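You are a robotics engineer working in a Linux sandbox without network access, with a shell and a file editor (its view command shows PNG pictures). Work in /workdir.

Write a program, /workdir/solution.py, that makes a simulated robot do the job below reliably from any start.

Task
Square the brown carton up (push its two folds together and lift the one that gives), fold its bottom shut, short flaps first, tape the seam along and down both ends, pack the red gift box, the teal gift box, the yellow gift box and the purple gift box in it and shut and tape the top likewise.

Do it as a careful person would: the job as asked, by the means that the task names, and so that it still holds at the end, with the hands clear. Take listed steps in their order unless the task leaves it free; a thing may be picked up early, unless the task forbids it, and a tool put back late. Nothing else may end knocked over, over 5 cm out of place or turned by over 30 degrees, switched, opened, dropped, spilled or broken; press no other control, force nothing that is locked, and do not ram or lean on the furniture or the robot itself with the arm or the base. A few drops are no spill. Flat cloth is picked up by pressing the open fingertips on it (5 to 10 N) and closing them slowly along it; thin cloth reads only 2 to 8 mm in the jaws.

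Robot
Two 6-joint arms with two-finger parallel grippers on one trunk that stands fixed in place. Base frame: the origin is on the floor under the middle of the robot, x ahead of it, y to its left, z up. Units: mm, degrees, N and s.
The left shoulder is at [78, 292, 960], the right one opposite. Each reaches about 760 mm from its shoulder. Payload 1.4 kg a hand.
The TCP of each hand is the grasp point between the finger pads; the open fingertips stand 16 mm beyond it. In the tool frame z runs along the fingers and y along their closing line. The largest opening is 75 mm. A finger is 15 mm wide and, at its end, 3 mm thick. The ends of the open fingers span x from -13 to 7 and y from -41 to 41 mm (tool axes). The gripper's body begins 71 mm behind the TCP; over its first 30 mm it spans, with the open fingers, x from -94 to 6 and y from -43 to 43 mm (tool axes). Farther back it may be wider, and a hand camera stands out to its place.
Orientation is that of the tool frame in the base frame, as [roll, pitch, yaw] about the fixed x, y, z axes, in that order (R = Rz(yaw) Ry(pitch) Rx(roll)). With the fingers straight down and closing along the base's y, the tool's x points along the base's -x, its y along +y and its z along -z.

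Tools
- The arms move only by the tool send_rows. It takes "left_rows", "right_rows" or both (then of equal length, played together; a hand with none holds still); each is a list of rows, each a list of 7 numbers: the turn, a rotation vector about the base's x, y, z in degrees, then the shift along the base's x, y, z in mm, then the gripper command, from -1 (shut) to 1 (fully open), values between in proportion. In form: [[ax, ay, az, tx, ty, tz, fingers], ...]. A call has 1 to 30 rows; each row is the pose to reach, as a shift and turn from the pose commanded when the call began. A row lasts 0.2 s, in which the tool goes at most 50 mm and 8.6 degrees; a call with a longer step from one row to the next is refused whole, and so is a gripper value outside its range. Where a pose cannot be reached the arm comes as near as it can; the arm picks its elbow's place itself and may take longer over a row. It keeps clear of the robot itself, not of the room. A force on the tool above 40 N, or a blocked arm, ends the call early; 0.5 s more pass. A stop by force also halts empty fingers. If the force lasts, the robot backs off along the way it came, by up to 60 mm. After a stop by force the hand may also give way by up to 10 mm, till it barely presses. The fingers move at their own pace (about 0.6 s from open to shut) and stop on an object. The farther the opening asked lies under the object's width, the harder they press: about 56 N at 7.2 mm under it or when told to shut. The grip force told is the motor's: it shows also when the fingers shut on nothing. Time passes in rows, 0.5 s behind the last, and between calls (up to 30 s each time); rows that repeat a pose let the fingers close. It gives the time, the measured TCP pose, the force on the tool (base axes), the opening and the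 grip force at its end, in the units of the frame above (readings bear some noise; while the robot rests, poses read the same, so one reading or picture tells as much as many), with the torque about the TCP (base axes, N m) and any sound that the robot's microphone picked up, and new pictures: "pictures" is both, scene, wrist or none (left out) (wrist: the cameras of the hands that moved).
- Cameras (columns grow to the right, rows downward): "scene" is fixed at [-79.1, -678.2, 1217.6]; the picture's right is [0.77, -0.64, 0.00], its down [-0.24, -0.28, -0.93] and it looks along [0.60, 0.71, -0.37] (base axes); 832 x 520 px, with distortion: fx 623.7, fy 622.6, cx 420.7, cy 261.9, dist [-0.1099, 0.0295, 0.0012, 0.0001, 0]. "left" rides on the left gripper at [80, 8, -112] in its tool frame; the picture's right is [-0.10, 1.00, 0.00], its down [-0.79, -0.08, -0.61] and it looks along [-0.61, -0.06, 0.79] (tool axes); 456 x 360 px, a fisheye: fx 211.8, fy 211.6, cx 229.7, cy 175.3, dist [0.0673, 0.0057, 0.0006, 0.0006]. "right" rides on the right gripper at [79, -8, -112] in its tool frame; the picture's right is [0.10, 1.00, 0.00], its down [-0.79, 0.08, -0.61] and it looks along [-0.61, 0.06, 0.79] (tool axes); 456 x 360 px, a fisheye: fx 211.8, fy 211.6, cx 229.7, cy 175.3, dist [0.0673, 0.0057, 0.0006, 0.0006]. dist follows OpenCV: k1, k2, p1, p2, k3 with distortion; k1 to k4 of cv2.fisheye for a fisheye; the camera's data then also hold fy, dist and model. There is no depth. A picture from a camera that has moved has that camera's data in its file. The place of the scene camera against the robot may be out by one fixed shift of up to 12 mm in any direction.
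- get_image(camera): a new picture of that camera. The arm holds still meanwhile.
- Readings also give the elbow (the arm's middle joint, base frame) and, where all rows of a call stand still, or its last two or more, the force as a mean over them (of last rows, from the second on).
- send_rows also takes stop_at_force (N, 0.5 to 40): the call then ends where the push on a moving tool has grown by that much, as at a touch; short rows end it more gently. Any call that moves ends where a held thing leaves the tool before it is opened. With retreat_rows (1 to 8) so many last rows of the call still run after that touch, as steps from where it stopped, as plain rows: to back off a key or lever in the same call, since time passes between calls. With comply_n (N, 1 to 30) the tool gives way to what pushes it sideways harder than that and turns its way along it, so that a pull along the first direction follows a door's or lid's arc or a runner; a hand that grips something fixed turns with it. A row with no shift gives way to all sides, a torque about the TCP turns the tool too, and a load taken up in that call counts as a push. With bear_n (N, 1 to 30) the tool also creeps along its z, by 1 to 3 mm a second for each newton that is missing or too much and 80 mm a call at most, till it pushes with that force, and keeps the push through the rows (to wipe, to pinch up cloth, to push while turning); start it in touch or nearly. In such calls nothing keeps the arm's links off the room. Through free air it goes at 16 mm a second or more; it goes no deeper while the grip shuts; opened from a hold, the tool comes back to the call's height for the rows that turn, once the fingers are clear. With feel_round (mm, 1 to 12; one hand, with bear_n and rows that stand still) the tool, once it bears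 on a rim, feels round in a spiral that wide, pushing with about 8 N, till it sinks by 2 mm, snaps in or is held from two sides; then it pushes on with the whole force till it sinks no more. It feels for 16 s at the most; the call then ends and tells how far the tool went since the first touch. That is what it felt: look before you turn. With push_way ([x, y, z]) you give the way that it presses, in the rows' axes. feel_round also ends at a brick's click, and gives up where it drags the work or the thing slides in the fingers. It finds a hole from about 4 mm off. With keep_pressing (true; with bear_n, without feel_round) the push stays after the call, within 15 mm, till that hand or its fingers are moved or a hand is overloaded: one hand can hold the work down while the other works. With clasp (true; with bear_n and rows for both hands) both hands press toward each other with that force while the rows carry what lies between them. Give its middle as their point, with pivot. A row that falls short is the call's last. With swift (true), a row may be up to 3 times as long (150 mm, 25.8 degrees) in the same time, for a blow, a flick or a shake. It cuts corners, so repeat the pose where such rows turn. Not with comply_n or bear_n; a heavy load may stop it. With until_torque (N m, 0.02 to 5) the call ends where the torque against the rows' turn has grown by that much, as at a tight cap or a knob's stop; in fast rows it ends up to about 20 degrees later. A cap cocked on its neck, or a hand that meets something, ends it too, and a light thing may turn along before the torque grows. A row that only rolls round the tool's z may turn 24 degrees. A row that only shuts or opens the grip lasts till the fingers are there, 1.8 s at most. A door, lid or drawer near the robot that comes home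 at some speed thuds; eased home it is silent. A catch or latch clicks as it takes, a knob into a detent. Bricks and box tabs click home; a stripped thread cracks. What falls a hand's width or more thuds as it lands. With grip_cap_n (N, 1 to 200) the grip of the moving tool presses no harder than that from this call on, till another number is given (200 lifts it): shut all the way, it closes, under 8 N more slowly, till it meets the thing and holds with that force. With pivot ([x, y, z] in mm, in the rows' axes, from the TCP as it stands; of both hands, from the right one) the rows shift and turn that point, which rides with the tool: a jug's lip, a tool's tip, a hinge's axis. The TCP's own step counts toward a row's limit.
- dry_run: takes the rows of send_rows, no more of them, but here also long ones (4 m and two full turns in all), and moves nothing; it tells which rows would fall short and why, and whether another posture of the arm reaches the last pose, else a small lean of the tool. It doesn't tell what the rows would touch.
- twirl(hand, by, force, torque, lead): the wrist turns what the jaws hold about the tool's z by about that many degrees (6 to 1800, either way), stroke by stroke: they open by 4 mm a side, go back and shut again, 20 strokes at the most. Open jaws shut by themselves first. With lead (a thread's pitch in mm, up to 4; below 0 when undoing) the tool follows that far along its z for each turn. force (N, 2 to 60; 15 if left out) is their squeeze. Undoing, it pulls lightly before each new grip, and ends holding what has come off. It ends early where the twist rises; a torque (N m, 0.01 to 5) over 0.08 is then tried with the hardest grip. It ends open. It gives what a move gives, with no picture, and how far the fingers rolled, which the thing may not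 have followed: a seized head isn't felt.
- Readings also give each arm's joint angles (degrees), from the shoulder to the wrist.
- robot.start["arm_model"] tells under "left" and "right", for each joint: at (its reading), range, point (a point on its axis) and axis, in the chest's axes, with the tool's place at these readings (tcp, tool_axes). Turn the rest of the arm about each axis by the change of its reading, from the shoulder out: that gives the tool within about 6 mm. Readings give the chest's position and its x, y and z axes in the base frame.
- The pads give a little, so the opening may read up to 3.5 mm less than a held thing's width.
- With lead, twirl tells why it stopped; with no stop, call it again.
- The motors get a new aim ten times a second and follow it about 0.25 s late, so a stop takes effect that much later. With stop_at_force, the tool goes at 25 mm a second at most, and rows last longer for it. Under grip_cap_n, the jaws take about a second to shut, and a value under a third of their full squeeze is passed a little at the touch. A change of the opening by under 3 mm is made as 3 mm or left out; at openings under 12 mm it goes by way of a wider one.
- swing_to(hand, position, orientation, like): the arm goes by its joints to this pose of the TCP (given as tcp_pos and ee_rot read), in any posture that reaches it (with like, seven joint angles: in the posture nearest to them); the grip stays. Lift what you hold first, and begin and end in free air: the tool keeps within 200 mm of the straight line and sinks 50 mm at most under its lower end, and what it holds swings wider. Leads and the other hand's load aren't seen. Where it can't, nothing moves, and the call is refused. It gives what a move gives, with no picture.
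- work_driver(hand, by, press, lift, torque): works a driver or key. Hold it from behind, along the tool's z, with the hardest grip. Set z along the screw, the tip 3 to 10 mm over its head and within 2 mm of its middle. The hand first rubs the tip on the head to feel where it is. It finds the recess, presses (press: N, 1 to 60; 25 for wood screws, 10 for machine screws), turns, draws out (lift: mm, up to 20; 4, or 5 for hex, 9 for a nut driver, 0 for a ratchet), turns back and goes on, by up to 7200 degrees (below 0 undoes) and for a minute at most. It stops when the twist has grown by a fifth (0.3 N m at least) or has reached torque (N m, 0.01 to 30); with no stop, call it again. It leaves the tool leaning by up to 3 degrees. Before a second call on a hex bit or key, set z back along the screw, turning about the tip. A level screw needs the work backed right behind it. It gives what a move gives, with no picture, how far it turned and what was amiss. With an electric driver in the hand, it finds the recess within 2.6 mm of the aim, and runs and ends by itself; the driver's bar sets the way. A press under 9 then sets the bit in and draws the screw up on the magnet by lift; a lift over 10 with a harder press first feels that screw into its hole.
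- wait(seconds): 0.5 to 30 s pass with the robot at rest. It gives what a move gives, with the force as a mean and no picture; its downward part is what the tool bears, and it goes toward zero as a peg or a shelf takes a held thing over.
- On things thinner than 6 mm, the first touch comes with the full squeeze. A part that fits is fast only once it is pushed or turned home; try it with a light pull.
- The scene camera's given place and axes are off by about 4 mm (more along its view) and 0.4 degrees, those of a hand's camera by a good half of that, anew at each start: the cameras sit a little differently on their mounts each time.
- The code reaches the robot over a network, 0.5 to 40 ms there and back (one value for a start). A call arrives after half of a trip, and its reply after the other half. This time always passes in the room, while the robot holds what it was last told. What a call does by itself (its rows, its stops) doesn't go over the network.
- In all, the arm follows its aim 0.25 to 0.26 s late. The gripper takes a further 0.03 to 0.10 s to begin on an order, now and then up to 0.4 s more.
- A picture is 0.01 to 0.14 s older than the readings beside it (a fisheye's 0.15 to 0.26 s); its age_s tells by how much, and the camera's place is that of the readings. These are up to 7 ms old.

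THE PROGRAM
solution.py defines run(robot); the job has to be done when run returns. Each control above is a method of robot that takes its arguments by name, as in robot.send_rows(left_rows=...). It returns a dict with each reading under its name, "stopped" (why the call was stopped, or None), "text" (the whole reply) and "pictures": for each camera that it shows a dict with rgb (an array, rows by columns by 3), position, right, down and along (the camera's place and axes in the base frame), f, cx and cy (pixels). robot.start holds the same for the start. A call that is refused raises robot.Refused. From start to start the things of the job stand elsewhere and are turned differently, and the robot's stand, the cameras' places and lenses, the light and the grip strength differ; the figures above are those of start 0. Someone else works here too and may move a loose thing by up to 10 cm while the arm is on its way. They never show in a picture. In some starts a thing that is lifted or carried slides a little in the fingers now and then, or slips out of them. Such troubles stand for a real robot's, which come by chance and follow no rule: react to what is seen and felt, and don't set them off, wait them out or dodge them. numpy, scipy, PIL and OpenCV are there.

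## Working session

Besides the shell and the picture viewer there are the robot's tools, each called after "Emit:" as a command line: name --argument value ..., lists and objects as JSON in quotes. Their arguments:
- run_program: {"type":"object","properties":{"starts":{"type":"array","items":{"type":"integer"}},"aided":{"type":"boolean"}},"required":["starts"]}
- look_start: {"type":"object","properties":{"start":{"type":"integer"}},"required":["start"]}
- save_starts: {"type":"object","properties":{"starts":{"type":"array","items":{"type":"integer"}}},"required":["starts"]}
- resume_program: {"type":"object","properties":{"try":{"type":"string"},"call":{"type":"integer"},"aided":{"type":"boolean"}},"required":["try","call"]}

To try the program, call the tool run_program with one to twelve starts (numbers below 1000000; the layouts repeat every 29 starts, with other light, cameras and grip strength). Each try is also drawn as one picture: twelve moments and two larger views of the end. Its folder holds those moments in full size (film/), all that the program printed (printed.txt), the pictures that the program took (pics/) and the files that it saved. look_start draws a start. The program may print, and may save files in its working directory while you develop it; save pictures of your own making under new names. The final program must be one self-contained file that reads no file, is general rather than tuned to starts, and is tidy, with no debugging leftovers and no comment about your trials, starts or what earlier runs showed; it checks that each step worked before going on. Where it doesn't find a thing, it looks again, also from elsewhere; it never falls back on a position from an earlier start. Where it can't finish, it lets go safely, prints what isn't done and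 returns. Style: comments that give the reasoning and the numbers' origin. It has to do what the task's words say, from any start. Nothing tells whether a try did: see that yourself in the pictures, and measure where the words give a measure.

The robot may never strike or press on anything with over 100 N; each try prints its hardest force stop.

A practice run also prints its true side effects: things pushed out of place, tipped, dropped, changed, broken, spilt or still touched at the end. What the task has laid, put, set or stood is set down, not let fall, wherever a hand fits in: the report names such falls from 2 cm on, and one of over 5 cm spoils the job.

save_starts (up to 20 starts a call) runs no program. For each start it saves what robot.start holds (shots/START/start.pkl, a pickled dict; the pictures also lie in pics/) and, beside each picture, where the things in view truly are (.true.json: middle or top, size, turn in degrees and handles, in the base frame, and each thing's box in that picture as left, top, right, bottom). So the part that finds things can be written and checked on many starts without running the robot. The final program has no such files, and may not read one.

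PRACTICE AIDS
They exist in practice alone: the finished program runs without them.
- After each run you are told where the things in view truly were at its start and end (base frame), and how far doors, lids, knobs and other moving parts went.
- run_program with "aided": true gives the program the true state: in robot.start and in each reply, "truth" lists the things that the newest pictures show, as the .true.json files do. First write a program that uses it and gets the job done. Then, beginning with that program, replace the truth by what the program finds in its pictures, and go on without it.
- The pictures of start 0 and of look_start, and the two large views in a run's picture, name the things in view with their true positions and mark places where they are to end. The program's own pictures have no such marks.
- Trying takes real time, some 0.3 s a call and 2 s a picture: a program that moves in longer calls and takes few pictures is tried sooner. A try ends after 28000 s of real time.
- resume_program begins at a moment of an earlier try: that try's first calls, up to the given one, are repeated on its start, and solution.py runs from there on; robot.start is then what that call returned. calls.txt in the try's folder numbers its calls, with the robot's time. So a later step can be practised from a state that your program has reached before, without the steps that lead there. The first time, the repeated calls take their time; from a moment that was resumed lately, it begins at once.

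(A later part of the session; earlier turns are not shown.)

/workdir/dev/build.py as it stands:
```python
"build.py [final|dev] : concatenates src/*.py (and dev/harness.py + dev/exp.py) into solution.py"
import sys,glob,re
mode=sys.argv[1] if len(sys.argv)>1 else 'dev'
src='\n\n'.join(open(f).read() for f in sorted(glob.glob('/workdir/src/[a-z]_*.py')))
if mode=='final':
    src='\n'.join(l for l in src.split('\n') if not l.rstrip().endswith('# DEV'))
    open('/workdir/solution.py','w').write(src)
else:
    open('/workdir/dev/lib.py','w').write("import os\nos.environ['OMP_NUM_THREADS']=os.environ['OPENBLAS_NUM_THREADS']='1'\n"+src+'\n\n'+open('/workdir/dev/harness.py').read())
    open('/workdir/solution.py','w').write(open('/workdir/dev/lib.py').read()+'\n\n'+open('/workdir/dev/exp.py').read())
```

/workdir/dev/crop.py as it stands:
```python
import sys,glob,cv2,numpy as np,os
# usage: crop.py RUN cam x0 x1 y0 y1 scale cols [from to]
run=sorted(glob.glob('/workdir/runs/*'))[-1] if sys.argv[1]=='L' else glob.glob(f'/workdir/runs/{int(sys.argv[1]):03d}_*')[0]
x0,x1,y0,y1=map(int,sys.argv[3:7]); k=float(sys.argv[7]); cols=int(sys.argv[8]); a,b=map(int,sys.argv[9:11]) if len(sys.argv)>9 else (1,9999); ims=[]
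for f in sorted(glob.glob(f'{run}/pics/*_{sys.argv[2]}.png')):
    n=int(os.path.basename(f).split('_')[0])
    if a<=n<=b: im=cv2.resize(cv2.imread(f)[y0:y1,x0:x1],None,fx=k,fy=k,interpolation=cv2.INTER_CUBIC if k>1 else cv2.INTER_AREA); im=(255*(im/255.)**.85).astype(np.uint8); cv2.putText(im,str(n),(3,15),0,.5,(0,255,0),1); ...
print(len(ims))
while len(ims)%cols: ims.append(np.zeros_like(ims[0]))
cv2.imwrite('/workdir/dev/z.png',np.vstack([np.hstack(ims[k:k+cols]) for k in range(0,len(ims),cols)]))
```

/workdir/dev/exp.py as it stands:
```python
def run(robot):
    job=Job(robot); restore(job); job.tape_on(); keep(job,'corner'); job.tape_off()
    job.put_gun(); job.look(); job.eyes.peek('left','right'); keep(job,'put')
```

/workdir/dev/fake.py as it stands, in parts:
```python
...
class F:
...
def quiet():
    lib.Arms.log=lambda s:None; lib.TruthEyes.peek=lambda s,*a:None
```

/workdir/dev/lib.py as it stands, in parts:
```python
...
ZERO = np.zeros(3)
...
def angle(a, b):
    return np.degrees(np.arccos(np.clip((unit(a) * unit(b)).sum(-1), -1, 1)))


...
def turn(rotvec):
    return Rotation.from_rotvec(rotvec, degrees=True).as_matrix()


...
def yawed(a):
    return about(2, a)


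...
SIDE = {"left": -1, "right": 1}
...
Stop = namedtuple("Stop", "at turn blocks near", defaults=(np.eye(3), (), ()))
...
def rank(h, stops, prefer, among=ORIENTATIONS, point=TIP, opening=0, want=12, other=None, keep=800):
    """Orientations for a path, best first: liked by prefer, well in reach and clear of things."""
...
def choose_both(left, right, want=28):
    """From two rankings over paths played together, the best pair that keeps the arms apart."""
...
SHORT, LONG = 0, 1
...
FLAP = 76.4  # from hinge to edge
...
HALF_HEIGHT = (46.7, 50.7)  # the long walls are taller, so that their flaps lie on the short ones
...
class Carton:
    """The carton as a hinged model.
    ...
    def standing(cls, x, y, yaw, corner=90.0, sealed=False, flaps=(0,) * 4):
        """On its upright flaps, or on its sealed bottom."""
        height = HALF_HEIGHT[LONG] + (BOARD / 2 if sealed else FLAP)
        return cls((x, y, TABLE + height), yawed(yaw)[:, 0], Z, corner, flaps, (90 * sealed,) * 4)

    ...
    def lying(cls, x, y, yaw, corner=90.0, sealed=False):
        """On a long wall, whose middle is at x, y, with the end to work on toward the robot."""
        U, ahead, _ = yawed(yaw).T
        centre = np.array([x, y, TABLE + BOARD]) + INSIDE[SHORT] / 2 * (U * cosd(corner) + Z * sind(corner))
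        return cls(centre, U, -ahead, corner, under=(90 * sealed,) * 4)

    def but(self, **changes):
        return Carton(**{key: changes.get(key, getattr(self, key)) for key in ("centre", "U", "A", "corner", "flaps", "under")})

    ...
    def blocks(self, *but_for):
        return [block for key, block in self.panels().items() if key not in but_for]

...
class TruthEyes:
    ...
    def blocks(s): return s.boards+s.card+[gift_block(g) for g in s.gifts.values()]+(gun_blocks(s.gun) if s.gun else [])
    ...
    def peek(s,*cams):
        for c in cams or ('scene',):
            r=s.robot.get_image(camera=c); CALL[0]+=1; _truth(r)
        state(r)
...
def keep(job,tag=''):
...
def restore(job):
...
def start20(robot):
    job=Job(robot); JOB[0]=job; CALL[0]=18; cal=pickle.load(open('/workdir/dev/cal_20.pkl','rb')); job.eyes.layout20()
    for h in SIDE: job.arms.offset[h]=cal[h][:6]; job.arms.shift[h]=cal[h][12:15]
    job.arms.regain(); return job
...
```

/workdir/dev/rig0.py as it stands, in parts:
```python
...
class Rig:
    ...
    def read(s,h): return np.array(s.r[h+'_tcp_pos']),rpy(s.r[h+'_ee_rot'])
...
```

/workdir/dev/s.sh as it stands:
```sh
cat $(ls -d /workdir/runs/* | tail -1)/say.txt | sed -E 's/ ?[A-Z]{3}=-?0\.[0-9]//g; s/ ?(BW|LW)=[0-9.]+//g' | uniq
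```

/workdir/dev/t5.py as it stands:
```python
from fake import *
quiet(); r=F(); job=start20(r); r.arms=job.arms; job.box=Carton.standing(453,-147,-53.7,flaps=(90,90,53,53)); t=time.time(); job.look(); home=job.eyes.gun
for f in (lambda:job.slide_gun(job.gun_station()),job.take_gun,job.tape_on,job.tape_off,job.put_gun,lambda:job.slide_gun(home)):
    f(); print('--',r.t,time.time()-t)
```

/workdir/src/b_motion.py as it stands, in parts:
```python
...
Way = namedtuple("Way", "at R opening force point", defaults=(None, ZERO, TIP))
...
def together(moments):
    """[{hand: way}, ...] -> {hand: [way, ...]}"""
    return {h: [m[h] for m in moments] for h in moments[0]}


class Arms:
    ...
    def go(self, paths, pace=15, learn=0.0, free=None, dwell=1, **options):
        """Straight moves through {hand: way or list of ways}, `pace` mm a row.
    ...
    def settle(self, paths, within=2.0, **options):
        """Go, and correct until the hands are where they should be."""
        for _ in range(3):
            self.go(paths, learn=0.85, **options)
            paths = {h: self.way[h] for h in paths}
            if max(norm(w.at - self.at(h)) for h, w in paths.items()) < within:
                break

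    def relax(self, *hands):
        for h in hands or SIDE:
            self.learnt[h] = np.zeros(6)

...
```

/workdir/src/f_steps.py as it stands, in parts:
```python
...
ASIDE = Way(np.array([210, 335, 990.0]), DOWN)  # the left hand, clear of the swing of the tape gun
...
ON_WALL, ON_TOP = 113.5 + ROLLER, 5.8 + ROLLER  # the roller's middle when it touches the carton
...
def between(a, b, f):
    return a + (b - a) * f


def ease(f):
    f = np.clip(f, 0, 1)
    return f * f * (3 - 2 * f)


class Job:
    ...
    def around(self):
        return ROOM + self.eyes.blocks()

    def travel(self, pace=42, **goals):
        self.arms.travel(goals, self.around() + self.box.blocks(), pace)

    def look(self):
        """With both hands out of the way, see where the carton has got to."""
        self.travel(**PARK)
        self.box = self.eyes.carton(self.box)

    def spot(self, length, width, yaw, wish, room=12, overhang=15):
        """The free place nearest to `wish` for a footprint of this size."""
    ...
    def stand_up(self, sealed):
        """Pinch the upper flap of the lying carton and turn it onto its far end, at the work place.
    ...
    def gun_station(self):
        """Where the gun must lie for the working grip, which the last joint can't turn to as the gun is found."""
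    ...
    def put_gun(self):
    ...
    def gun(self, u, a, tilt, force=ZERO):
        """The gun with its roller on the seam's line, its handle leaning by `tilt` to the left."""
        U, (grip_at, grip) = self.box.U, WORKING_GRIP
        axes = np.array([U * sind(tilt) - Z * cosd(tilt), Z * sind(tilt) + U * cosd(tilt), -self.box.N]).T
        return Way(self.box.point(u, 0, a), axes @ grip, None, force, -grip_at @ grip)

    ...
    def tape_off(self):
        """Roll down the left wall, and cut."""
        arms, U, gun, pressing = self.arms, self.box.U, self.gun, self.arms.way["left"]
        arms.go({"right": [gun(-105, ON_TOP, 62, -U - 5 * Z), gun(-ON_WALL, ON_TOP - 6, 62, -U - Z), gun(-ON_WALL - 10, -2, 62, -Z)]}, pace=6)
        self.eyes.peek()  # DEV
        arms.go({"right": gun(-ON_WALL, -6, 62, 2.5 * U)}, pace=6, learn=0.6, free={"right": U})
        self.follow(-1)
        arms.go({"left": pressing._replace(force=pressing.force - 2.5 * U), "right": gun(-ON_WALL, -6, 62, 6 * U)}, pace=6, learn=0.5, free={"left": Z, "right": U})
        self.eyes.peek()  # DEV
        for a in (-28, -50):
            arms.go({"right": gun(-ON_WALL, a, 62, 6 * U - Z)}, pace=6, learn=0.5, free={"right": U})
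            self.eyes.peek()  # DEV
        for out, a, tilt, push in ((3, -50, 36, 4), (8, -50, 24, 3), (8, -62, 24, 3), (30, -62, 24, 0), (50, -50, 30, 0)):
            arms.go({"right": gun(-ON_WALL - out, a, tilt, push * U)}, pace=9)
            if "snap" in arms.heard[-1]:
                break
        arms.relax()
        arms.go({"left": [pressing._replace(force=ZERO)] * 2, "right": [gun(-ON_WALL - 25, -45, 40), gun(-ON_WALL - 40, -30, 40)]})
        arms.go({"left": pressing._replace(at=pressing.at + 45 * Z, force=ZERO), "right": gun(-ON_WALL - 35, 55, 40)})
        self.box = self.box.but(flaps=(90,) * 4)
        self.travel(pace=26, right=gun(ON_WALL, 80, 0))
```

```bash
cd /workdir && python3 - <<'E'
s=open('src/f_steps.py').read()
old=s[s.index('        arms.go({"left": [pressing._replace(force=ZERO)] * 2'):]
new='''        arms.go({"left": [pressing._replace(force=ZERO), pressing._replace(at=pressing.at + 14 * Z, force=ZERO)],
                 "right": [gun(-ON_WALL - 25, -45, 40), gun(-ON_WALL - 40, -30, 45)]})
        self.box = self.box.but(flaps=(90,) * 4)
        self.travel(pace=26, left=ASIDE, right=gun(ON_WALL, 80, 0))
'''
open('src/f_steps.py','w').write(s.replace(old,new))
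open('dev/exp.py','w').write('''def run(robot):
    job=Job(robot); restore(job); job.tape_off()
    job.put_gun(); job.look(); job.eyes.peek('left','right'); keep(job,'put')
''')
E
python3 dev/build.py && cd dev && python3 t5.py | tail -30
```

```text
travel {'left': (275, 54), 'right': (172, 50)}
station [2.5 0 25]
travel {'right': (671, 38)}
handle 0.0
-- 18.3 0.5756838321685791
travel {'right': (761, 30)}
handle 0.0
-- 32.9 0.8929121494293213
holder 55
travel {'right': (640, 35)}
travel {'left': (532, 24)}
LAG left 118.0
slid -0.0
press 5.5 13.8 -78.0 [[-0.75 -0.02 -0.67] [0.58 -0.5 -0.64]]
travel {'left': (394, 10)}
-- 87.5 3.640993118286133
slid 0.0
travel {'left': (618, 20), 'right': (783, 38)}
-- 122.30000000000001 4.546938896179199
travel {'right': (552, 30)}
-- 139.50000000000003 4.860501050949097
travel {'right': (754, 25)}
handle 0.0
-- 157.50000000000006 5.2382402420043945
```

Emit:
resume_program --try "061_start20" --call 171 --aided true

```text
start 20: the program ran to its end; ended at 452 s after 26 calls; force stops 0; side effects: none; picture: runs/062_start20/film.png
truly, at the start (base frame, mm): red gift box middle [485.0, 70.0, 786.0], turned 89.0 degrees; brown carton inside top [358.0, -156.0, 818.0], turned -84.0 degrees; teal gift box middle [492.0, 170.0, 786.0], turned 82.0 degrees; yellow gift box middle [385.0, 77.0, 786.0], turned 84.0 degrees; purple gift box middle [393.0, 177.0, 786.0], turned 91.0 degrees; brown carton left bottom flap middle [314.0, -126.0, 748.0], turned to 0.0 degrees (shut 90.0, open 0.0); brown carton front bottom flap middle [314.0, -161.0, 742.0], turned to 0.0 degrees (shut 90.0, open 0.0); brown carton left wall middle [399.0, -117.0, 748.0], turned to 2.0 degrees (shut 90.0, open 0.0); brown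 carton back bottom flap middle [331.0, -310.0, 751.0], turned to 0.0 degrees (shut 90.0, open 0.0); brown carton back wall middle [419.0, -301.0, 751.0], turned to 178.0 degrees (shut 90.0, open 0.0); brown carton right bottom flap middle [338.0, -345.0, 744.0], turned to -0.0 degrees (shut 90.0, open 0.0); brown carton left top flap middle [483.0, -107.0, 748.0], turned to 0.0 degrees (shut 90.0, open 0.0); brown carton front top flap middle [491.0, -142.0, 742.0], turned to 0.0 degrees (shut 90.0, open 0.0); brown carton right wall middle [423.0, -336.0, 744.0], turned to 2.0 degrees (shut 90.0, open 0.0); gift board middle [439.0, 123.0, 744.0], turned 86.0 degrees; brown carton back top flap middle [507.0, -291.0, 751.0], turned to 0.0 degrees (shut 90.0, open 0.0)
truly, at the end (base frame, mm): brown carton middle [397.0, -195.0, 866.0], turned -52.0 degrees; red gift box middle [485.0, 70.0, 786.0], turned 89.0 degrees; brown carton inside top [457.0, -147.0, 911.0], turned -52.0 degrees; teal gift box middle [492.0, 170.0, 786.0], turned 82.0 degrees; yellow gift box middle [385.0, 77.0, 786.0], turned 84.0 degrees; purple gift box middle [393.0, 177.0, 786.0], turned 91.0 degrees; brown carton left bottom flap middle [411.0, -90.0, 912.0], turned to 91.3 degrees (shut 90.0, open 0.0); brown carton left wall middle [388.0, -60.0, 866.0], turned to 89.3 degrees (shut 90.0, open 0.0); brown carton front bottom flap middle [427.0, -171.0, 917.0], turned to 90.2 degrees (shut 90.0, open 0.0); brown carton back bottom flap middle [488.0, -124.0, 917.0], turned to 90.3 degrees (shut 90.0, open 0.0); brown carton left top flap middle [388.0, -60.0, 782.0], turned to 0.0 degrees (shut 90.0, open 0.0); brown carton front top flap middle [397.0, -195.0, 778.0], turned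 to 1.0 degrees (shut 90.0, open 0.0); brown carton right bottom flap middle [503.0, -205.0, 913.0], turned to 90.0 degrees (shut 90.0, open 0.0); brown carton right wall middle [527.0, -235.0, 866.0], turned to 89.3 degrees (shut 90.0, open 0.0); gift board middle [439.0, 123.0, 744.0], turned 86.0 degrees; brown carton back top flap middle [518.0, -101.0, 778.0], turned to 0.9 degrees (shut 90.0, open 0.0)
truly, parts that move: brown carton left bottom flap turns from 90 (shut) to 0 (open) degrees: 0 at the start, 0 to 91.4 on the way, 91.3 at the end; brown carton front bottom flap turns from 90 (shut) to 0 (open) degrees: 0 at the start, 0 to 90.3 on the way, 90.2 at the end; brown carton left wall turns from 90 (shut) to 0 (open) degrees: 2 at the start, 2 to 89.3 on the way, 89.3 at the end; brown carton back bottom flap turns from 90 (shut) to 0 (open) degrees: 0 at the start, 0 to 90.4 on the way, 90.3 at the end; brown carton back wall turns from 90 (shut) to 0 (open) degrees: 178 at the start, 90.7 to 178 on the way, 90.7 at the end; brown carton right bottom flap turns from 90 (shut) to 0 (open) degrees: -0 at the start, -0 to 90.3 on the way, 90 at the end; brown carton left top flap turns from 90 (shut) to 0 (open) degrees: 0 at the start, 0 to 0 on the way, 0 at the end; brown carton front top flap turns from 90 (shut) to 0 (open) degrees: 0 at the start, 0 to 1.1 on the way, 1 at the end
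```

```bash
cd /workdir && sh dev/s.sh; ls runs/062_start20 runs/062_start20/pics | head -40; python3 - <<'E'
import cv2,glob,numpy as np
f=sorted(glob.glob('/workdir/runs/062_start20/pics/*.png'))
L=[x for x in f if 'left' in x][-1];R=[x for x in f if 'right' in x][-1];S=[x for x in f if 'scene' in x][-1]
a=np.hstack([cv2.imread(L),cv2.imread(R)]); a=cv2.resize(a,None,fx=1.5,fy=1.5)
s=cv2.imread(S); s=cv2.resize(s,(a.shape[1],int(s.shape[0]*a.shape[1]/s.shape[1])))
cv2.imwrite('/workdir/dev/z.png',np.vstack([a,s]))
E
```

```text
172 407s l(-77,58,6) e(1,0,0) F(0,0,-15) o0 r(-134,-3,-4) e(2,-3,-2) F(0,0,0) o22  
      (453,-147,866)y-54 BBF=90 FBF=90 LBF=91 RBF=90 RW=89 t90
174 409s r(-115,-9,0) e(11,-9,6) F(2,1,0) o22  
slid 11.1
175 410s l(-89,59,6) e(0,1,0) F(-2,0,-14) o0 r(-119,-3,-3) e(7,-3,3) F(7,2,-2) o22  rip
      (458,-148,866)y-52 BBF=90 FBF=90 LBF=91 RBF=90 RW=89 t90
177 412s r(-120,-1,-26) e(6,-1,2) F(7,1,-2) o22  rip
      (458,-148,866)y-52 BBF=90 FBF=90 LBF=91 RBF=90 RW=89 t90
179 414s r(-120,0,-49) e(6,0,1) F(7,1,-2) o22  rip
      (458,-148,866)y-52 BBF=90 FBF=90 LBF=91 RBF=90 RW=89 t90
181 416s r(-122,1,-51) e(7,1,-1) F(3,-1,0) o22  snap
182 419s l(-90,57,19) e(-1,-1,-1) F(0,0,0) o0 r(-166,0,-28) e(0,0,2) F(0,0,0) o22  
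travel {'left': (593, 14), 'right': (779, 33)}
183 426s l(-537,89,78) e(2,0,1) F(0,0,-1) o0 r(125,5,83) e(-1,5,3) F(0,0,0) o22  
184 427s  
travel {'right': (581, 19)}
185 434s r(337,-248,-41) e(3,28,26) F(0,0,-1) o22  
186 435s r(335,-275,-61) e(1,1,6) F(0,1,-2) o22  
187 436s r(335,-275,-112) e(1,2,5) F(0,0,-1) o22  
188 437s r(335,-276,-132) e(1,1,2) F(0,0,-2) o22  
189 439s r(336,-275,-140) e(2,1,2) F(0,0,-2) o22  
190 441s r(336,-277,-142) e(2,0,3) F(0,1,-2) o22  
191 442s r(335,-277,-142) e(1,0,0) F(0,0,-1) o52  
192 444s r(332,-276,-75) e(-2,0,-3) F(0,-1,1) o52  
travel {'left': (270, 31), 'right': (774, 30)}
193 451s l(-431,56,76) e(0,-4,-1) F(0,0,2) o75 r(-158,-141,78) e(-1,1,0) F(0,0,0) o75  
      (458,-148,866)y-52 BBF=90 FBF=90 LBF=91 RBF=90 RW=89 t90
197 452s  
=== KEPT put at call 197
runs/062_start20:
calls.txt
film
film.png
pics
printed.txt
say.txt
solution.py

runs/062_start20/pics:
218_scene.json
218_scene.png
221_scene.json
221_scene.png
223_scene.json
223_scene.png
225_scene.json
225_scene.png
240_scene.json
240_scene.png
241_left.json
241_left.png
242_right.json
242_right.png
```

View /workdir/dev/z.png

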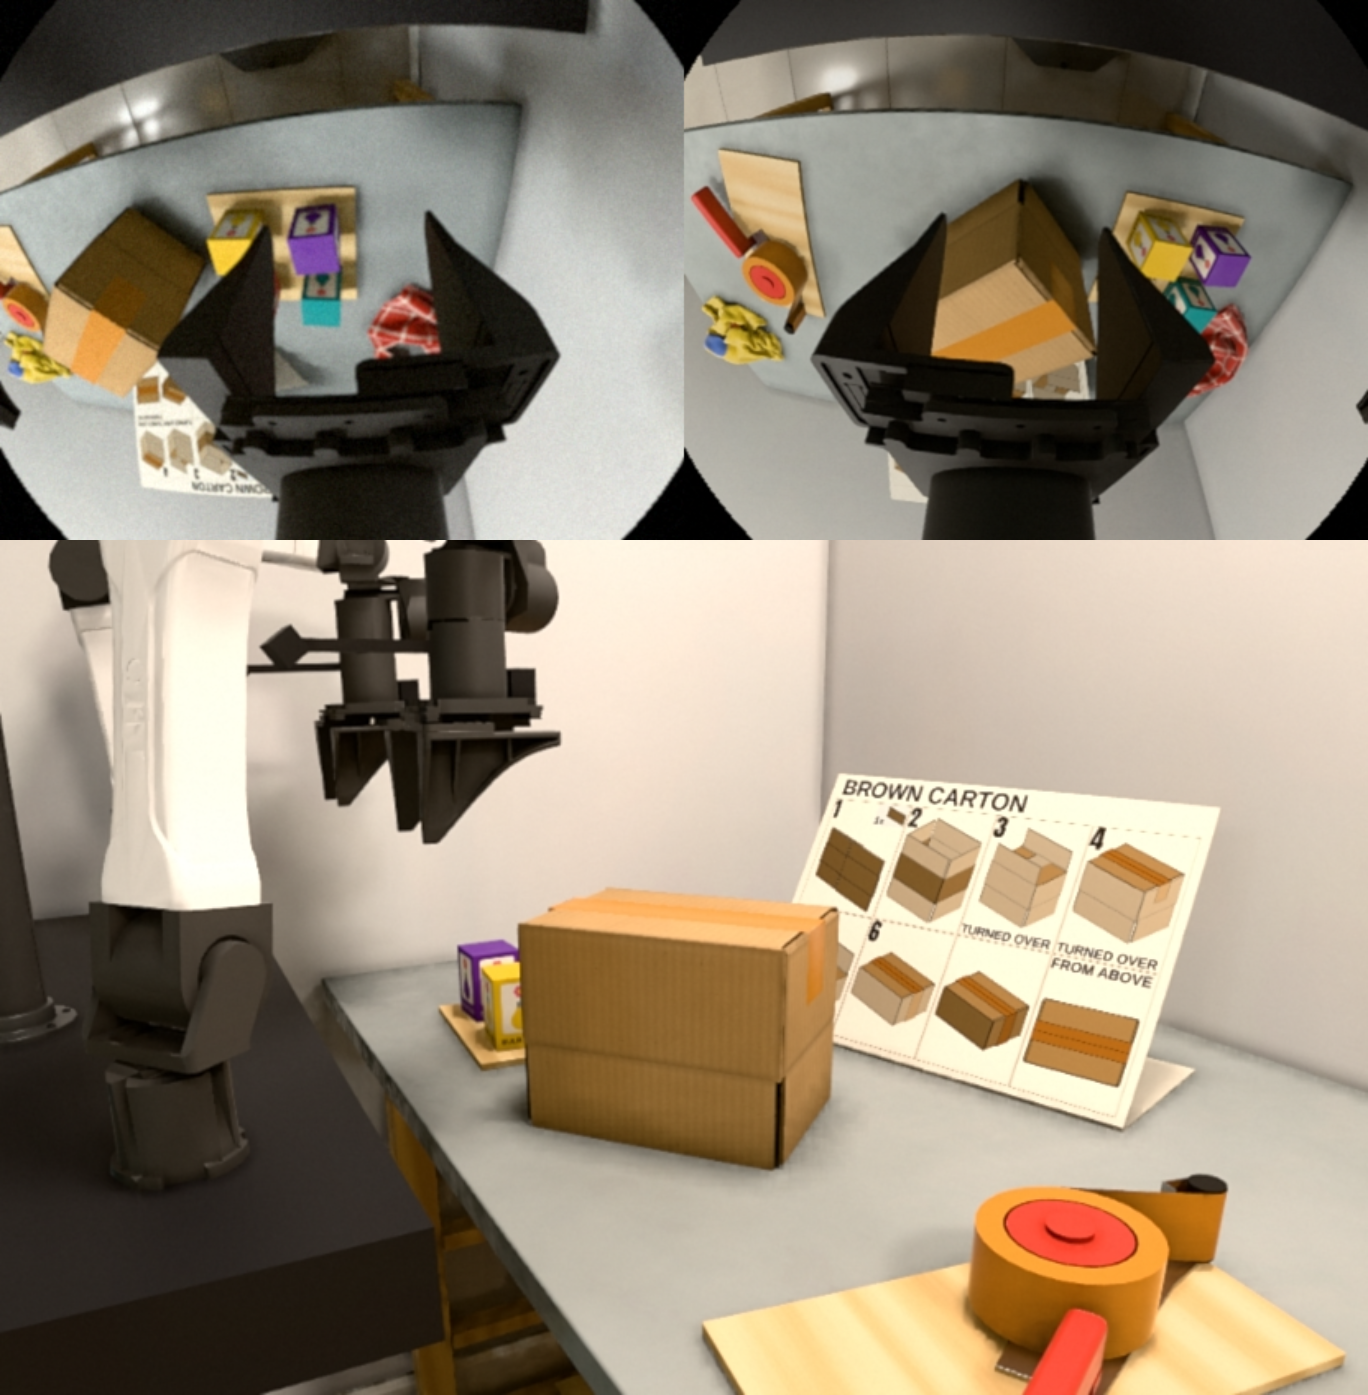

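```bash
cd /workdir
cat >> src/f_steps.py <<'E'

    # -------- turning over

    def tip_over(self):
        """Lay the carton on its far wall, so that its open end faces the robot.

        The shut fingertips clasp it by its end walls, nearer to the robot than its weight: then the
        weight turns it the same way as the hands do. Past `turned` it pivots on its far edge."""
        arms, box = self.arms, self.box
        yaw, turned = -76.0, 55
        ahead = yawed(yaw)[:, 1]
        goal = Carton.lying(*(self.spot(227 + 30, 180, yaw, (455, -150)) + 37 * ahead[:2]), yaw, sealed=True)
        half, tall = 78.5, HALF_HEIGHT[LONG] + FLAP

        def state(t):
            """The axle, the seam's direction, the hands' turn and the carton at the tilt t."""
            f = ease(t / turned)
            spin = yawed(f * (yaw - box.yaw))
            U = spin @ box.U
            edge = between(box.centre + half * box.N - tall * Z, goal.centre + tall * goal.A - half * Z, f)
            axes = turn(-U * t) @ spin @ box.axes
            centre = edge + axes @ [0, -half, tall] + Z * np.interp(t, (0, 15, turned - 8, turned + 12, 90), (0, 8, 12, 0, -3))
            return centre + axes @ [0, -40, 13], U, turn(-U * min(t, turned)) @ spin, box.but(centre=centre, U=U, A=axes[:, 2])

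        def ranking(h):
            s, stops = SIDE[h], []
            for t, out in ((0, 30), (0, 3), (28, 3), (turned, 3), (90, 3), (90, 30)):
                axle, U, T, carton = state(t)
                stops.append(Stop(axle + s * U * (113.5 + out), T, self.around() + carton.blocks()))
            return rank(h, stops, lambda G: (angle(G[..., 2], -s * box.U) - 45) ** 2 / 100, want=12)

        chosen, _ = choose_both(**{h: ranking(h) for h in SIDE})

        def ways(t, out=3, push=4.5, up=0):
            axle, U, T, _ = state(t)
            return {h: Way(axle + s * U * (113.5 + out) + up * Z, T @ chosen[h], 0, -s * U * push) for h, s in SIDE.items()}

        self.travel(**ways(0, 40, 0, 15))
        arms.settle(ways(0, 20, 0))
        arms.go(ways(0, push=1), pace=5, learn=0.5, free={h: box.U for h in SIDE})
        arms.go(ways(0), pace=4, dwell=2)
        self.eyes.peek()  # DEV
        for first, last in ((0, 28), (28, turned), (turned, 90)):
            arms.go(together([ways(t) for t in np.linspace(first, last, 6)[1:]]), pace=9)
            self.eyes.peek()  # DEV
        arms.relax()
        arms.go(together([ways(90, push=0), ways(90, 30, 0)]), pace=8)
        self.box = goal
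E
cat > dev/t6.py <<'E'
from fake import *
quiet(); r=F(); job=start20(r); r.arms=job.arms; job.box=Carton.standing(457,-147,-52,flaps=(90,)*4); t=time.time(); job.eyes.gun=job.gun_station(); job.look()
for f in (job.tip_over,job.look,lambda:job.stand_up(True),job.look):
    f(); print('--',r.t,time.time()-t)
E
cat > dev/exp.py <<'E'
def run(robot):
    job=Job(robot); restore(job); job.tip_over(); job.look(); keep(job,'lying'); job.stand_up(True); job.look(); job.eyes.peek('left','right'); keep(job,'upright')
E
python3 dev/build.py && cd dev && python3 t6.py | tail -30
```

```text
station [2.5 0 25]
travel {'left': (275, 54), 'right': (172, 51)}
spot [ 455. -150.  744.] 21.2
both [2.39 0 0 218.45] 11.8 8.7 0.0 0.0 [[-0.67 -0.69 -0.28] [0.66 -0.37 -0.65]] [[-0.57 0.4 0.71] [0.24 0.91 -0.32]]
travel {'right': (707, 12), 'left': (595, 8)}
-- 23.700000000000003 1.975973129272461
travel {'left': (753, 21), 'right': (688, 14)}
-- 29.200000000000003 3.038161516189575
spot [ 445. -135.  744.] 11.2
stand 4.0 9.1 0 26 [[0.98 0 0.17] [-0 -1 0] [0.17 0 -0.98]]
travel {'right': (622, 19)}
pinch [0]
-- 49.1 3.5664501190185547
travel {'left': (72, 54), 'right': (614, 27)}
-- 53.400000000000006 3.58788800239563
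```

Emit:
resume_program --try "062_start20" --call 197 --aided true

```text
start 20: the program ran to its end; ended at 511 s after 36 calls; force stops 0; side effects: none; picture: runs/063_start20/film.png
truly, at the start (base frame, mm): red gift box middle [485.0, 70.0, 786.0], turned 89.0 degrees; brown carton inside top [358.0, -156.0, 818.0], turned -84.0 degrees; teal gift box middle [492.0, 170.0, 786.0], turned 82.0 degrees; yellow gift box middle [385.0, 77.0, 786.0], turned 84.0 degrees; purple gift box middle [393.0, 177.0, 786.0], turned 91.0 degrees; brown carton left bottom flap middle [314.0, -126.0, 748.0], turned to 0.0 degrees (shut 90.0, open 0.0); brown carton front bottom flap middle [314.0, -161.0, 742.0], turned to 0.0 degrees (shut 90.0, open 0.0); brown carton left wall middle [399.0, -117.0, 748.0], turned to 2.0 degrees (shut 90.0, open 0.0); brown carton back bottom flap middle [331.0, -310.0, 751.0], turned to 0.0 degrees (shut 90.0, open 0.0); brown carton back wall middle [419.0, -301.0, 751.0], turned to 178.0 degrees (shut 90.0, open 0.0); brown carton right bottom flap middle [338.0, -345.0, 744.0], turned to -0.0 degrees (shut 90.0, open 0.0); brown carton left top flap middle [483.0, -107.0, 748.0], turned to 0.0 degrees (shut 90.0, open 0.0); brown carton front top flap middle [491.0, -142.0, 742.0], turned to 0.0 degrees (shut 90.0, open 0.0); brown carton right wall middle [423.0, -336.0, 744.0], turned to 2.0 degrees (shut 90.0, open 0.0); gift board middle [439.0, 123.0, 744.0], turned 86.0 degrees; brown carton back top flap middle [507.0, -291.0, 751.0], turned to 0.0 degrees (shut 90.0, open 0.0)
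truly, at the end (base frame, mm): brown carton middle [502.0, -108.0, 792.0], turned -52.0 degrees; red gift box middle [485.0, 70.0, 786.0], turned 89.0 degrees; teal gift box middle [492.0, 170.0, 786.0], turned 82.0 degrees; yellow gift box middle [385.0, 77.0, 786.0], turned 84.0 degrees; purple gift box middle [393.0, 177.0, 786.0], turned 91.0 degrees; brown carton left top flap middle [374.0, -67.0, 877.0], turned to 0.0 degrees (shut 90.0, open 0.0); brown carton back top flap middle [383.0, -203.0, 881.0], turned to 0.9 degrees (shut 90.0, open 0.0); brown carton left wall middle [374.0, -67.0, 792.0], turned to 89.3 degrees (shut 90.0, open 0.0); brown carton back wall middle [382.0, -203.0, 792.0], turned to 90.7 degrees (shut 90.0, open 0.0); brown carton front top flap middle [502.0, -108.0, 881.0], turned to 0.3 degrees (shut 90.0, open 0.0); brown carton left bottom flap middle [397.0, -97.0, 746.0], turned to 89.8 degrees (shut 90.0, open 0.0); brown carton back bottom flap middle [412.0, -180.0, 742.0], turned to 90.1 degrees (shut 90.0, open 0.0); brown carton right top flap middle [511.0, -244.0, 877.0], turned to 0.0 degrees (shut 90.0, open 0.0); gift board middle [439.0, 123.0, 744.0], turned 86.0 degrees; brown carton front bottom flap middle [472.0, -131.0, 742.0], turned to 90.1 degrees (shut 90.0, open 0.0); brown carton right wall middle [511.0, -244.0, 792.0], turned to 89.3 degrees (shut 90.0, open 0.0)
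truly, parts that move: brown carton left bottom flap turns from 90 (shut) to 0 (open) degrees: 0 at the start, 0 to 91.3 on the way, 89.8 at the end; brown carton front bottom flap turns from 90 (shut) to 0 (open) degrees: 0 at the start, 0 to 90.2 on the way, 90.1 at the end; brown carton left wall turns from 90 (shut) to 0 (open) degrees: 2 at the start, 2 to 89.3 on the way, 89.3 at the end; brown carton back bottom flap turns from 90 (shut) to 0 (open) degrees: 0 at the start, 0 to 90.3 on the way, 90.1 at the end; brown carton back wall turns from 90 (shut) to 0 (open) degrees: 178 at the start, 90.7 to 178 on the way, 90.7 at the end; brown carton right bottom flap turns from 90 (shut) to 0 (open) degrees: -0 at the start, -0 to 90.3 on the way, 89.8 at the end; brown carton left top flap turns from 90 (shut) to 0 (open) degrees: 0 at the start, 0 to 0 on the way, 0 at the end; brown carton front top flap turns from 90 (shut) to 0 (open) degrees: 0 at the start, -12.7 to 10.9 on the way, 0.3 at the end
```

```bash
cd /workdir && sh dev/s.sh; python3 dev/crop.py L scene 200 760 60 460 0.6 4
```

```text
spot [ 455. -150.  744.] 21.2
both [2.24 0 0 217.35] 10.7 9.3 0.0 0.0 [[-0.67 -0.69 -0.28] [0.66 -0.37 -0.65]] [[-0.57 0.4 0.71] [0.24 0.91 -0.32]]
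travel {'right': (700, 13), 'left': (579, 8)}
198 459s l(-154,-40,-17) e(-1,0,2) F(3,0,-2) o0 r(155,-37,-13) e(1,3,5) F(-1,-2,0) o0  
199 460s l(-136,-40,-34) e(-2,0,0) F(2,0,-2) o0 r(135,-40,-34) e(2,0,-1) F(0,0,0) o0  
200 461s l(-133,-40,-34) e(0,0,0) F(1,0,-1) o0  
201 462s l(-118,-40,-36) e(-1,0,-2) F(2,0,0) o0 r(117,-40,-34) e(0,0,0) F(-2,-1,0) o0  
202 465s l(-117,-41,-35) e(0,-1,-1) F(5,0,0) o0 r(115,-40,-34) e(-1,0,0) F(-5,-1,1) o0  
      (456,-148,868)y-52 BBF=90 FBF=90 LBF=91 RBF=90 RW=89 t90
204 468s l(-142,-22,13) e(-1,-4,-3) F(4,0,1) o0 r(83,-68,15) e(-3,1,0) F(-4,0,1) o0  
      (426,-142,892)y-62 BBF=90 FBF=90 LBF=90 RW=89 t134
206 471s l(-124,3,9) e(0,-2,-3) F(3,-1,1) o0 r(86,-91,15) e(-2,0,3) F(-4,2,0) o0  
      (424,-158,884)y-75 BBF=90 FBF=90 LBF=90 RW=89 t154
208 474s l(-84,90,-55) e(1,0,2) F(4,-2,0) o0 r(127,-8,-52) e(0,-2,5) F(-5,3,-1) o0  
      (494,-142,818)y-76 BBF=90 FBF=90 LBF=90 RW=89 t180
210 477s l(-109,101,-62) e(1,-1,-5) F(-1,0,1) o0 r(150,-17,-55) e(-2,0,2) F(0,0,0) o0  
travel {'left': (776, 20), 'right': (665, 12)}
211 483s l(-415,172,95) e(3,0,-2) F(-1,-1,0) o75 r(-89,170,177) e(-1,-2,-2) F(0,1,0) o75  
      (494,-142,818)y-76 FBF=90 LBF=90 RW=89 t180
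213 484s  
=== KEPT lying at call 213
spot [ 445. -135.  744.] 11.2
stand 3.9 9.5 0 26 [[0.98 0 0.17] [0 -1 -0] [0.17 0 -0.98]]
travel {'right': (622, 19)}
214 489s r(-10,115,104) e(-2,3,0) F(2,-2,-6) o46  
215 490s r(-9,101,103) e(-2,3,-1) F(1,-1,-4) o46  
216 491s r(-8,96,104) e(0,-1,0) F(1,0,-2) o46  
217 493s r(2,73,61) e(1,-2,2) F(0,0,-1) o46  
      (494,-142,818)y-76 BBF=90 FBF=90 LBF=90 RW=89 t180
219 495s r(-2,113,48) e(-3,12,-8) F(-1,-2,2) o3  
pinch [3.4]
      (501,-138,825)y-77 BBF=90 FBF=90 FTF=-13 LBF=90 RW=89 t171
221 498s r(21,153,25) e(0,-8,4) F(0,0,-1) o3  
      (447,-170,832)y-66 BBF=90 FBF=90 FTF=-2 LBF=90 RBF=90 RW=89 t131
223 500s r(-9,131,-12) e(1,-4,1) F(0,1,0) o3  
      (424,-168,815)y-52 BBF=90 FBF=90 FTF=-2 LBF=90 RBF=90 RW=89 t105
225 503s r(-29,90,-57) e(3,13,6) F(1,-6,-4) o3  
      (448,-150,792)y-52 BBF=90 FBF=90 FTF=11 LBF=90 RW=89 t90
227 504s r(-35,77,-70) e(1,-2,0) F(0,0,0) o44  
228 506s r(-34,131,-70) e(1,-4,0) F(0,1,1) o44  
travel {'left': (74, 54), 'right': (617, 24)}
229 510s r(-151,-136,150) e(1,2,-1) F(0,0,0) o75  
      (442,-156,792)y-52 BBF=90 FBF=90 LBF=90 RW=89 t90
233 511s  
=== KEPT upright at call 233
11
```

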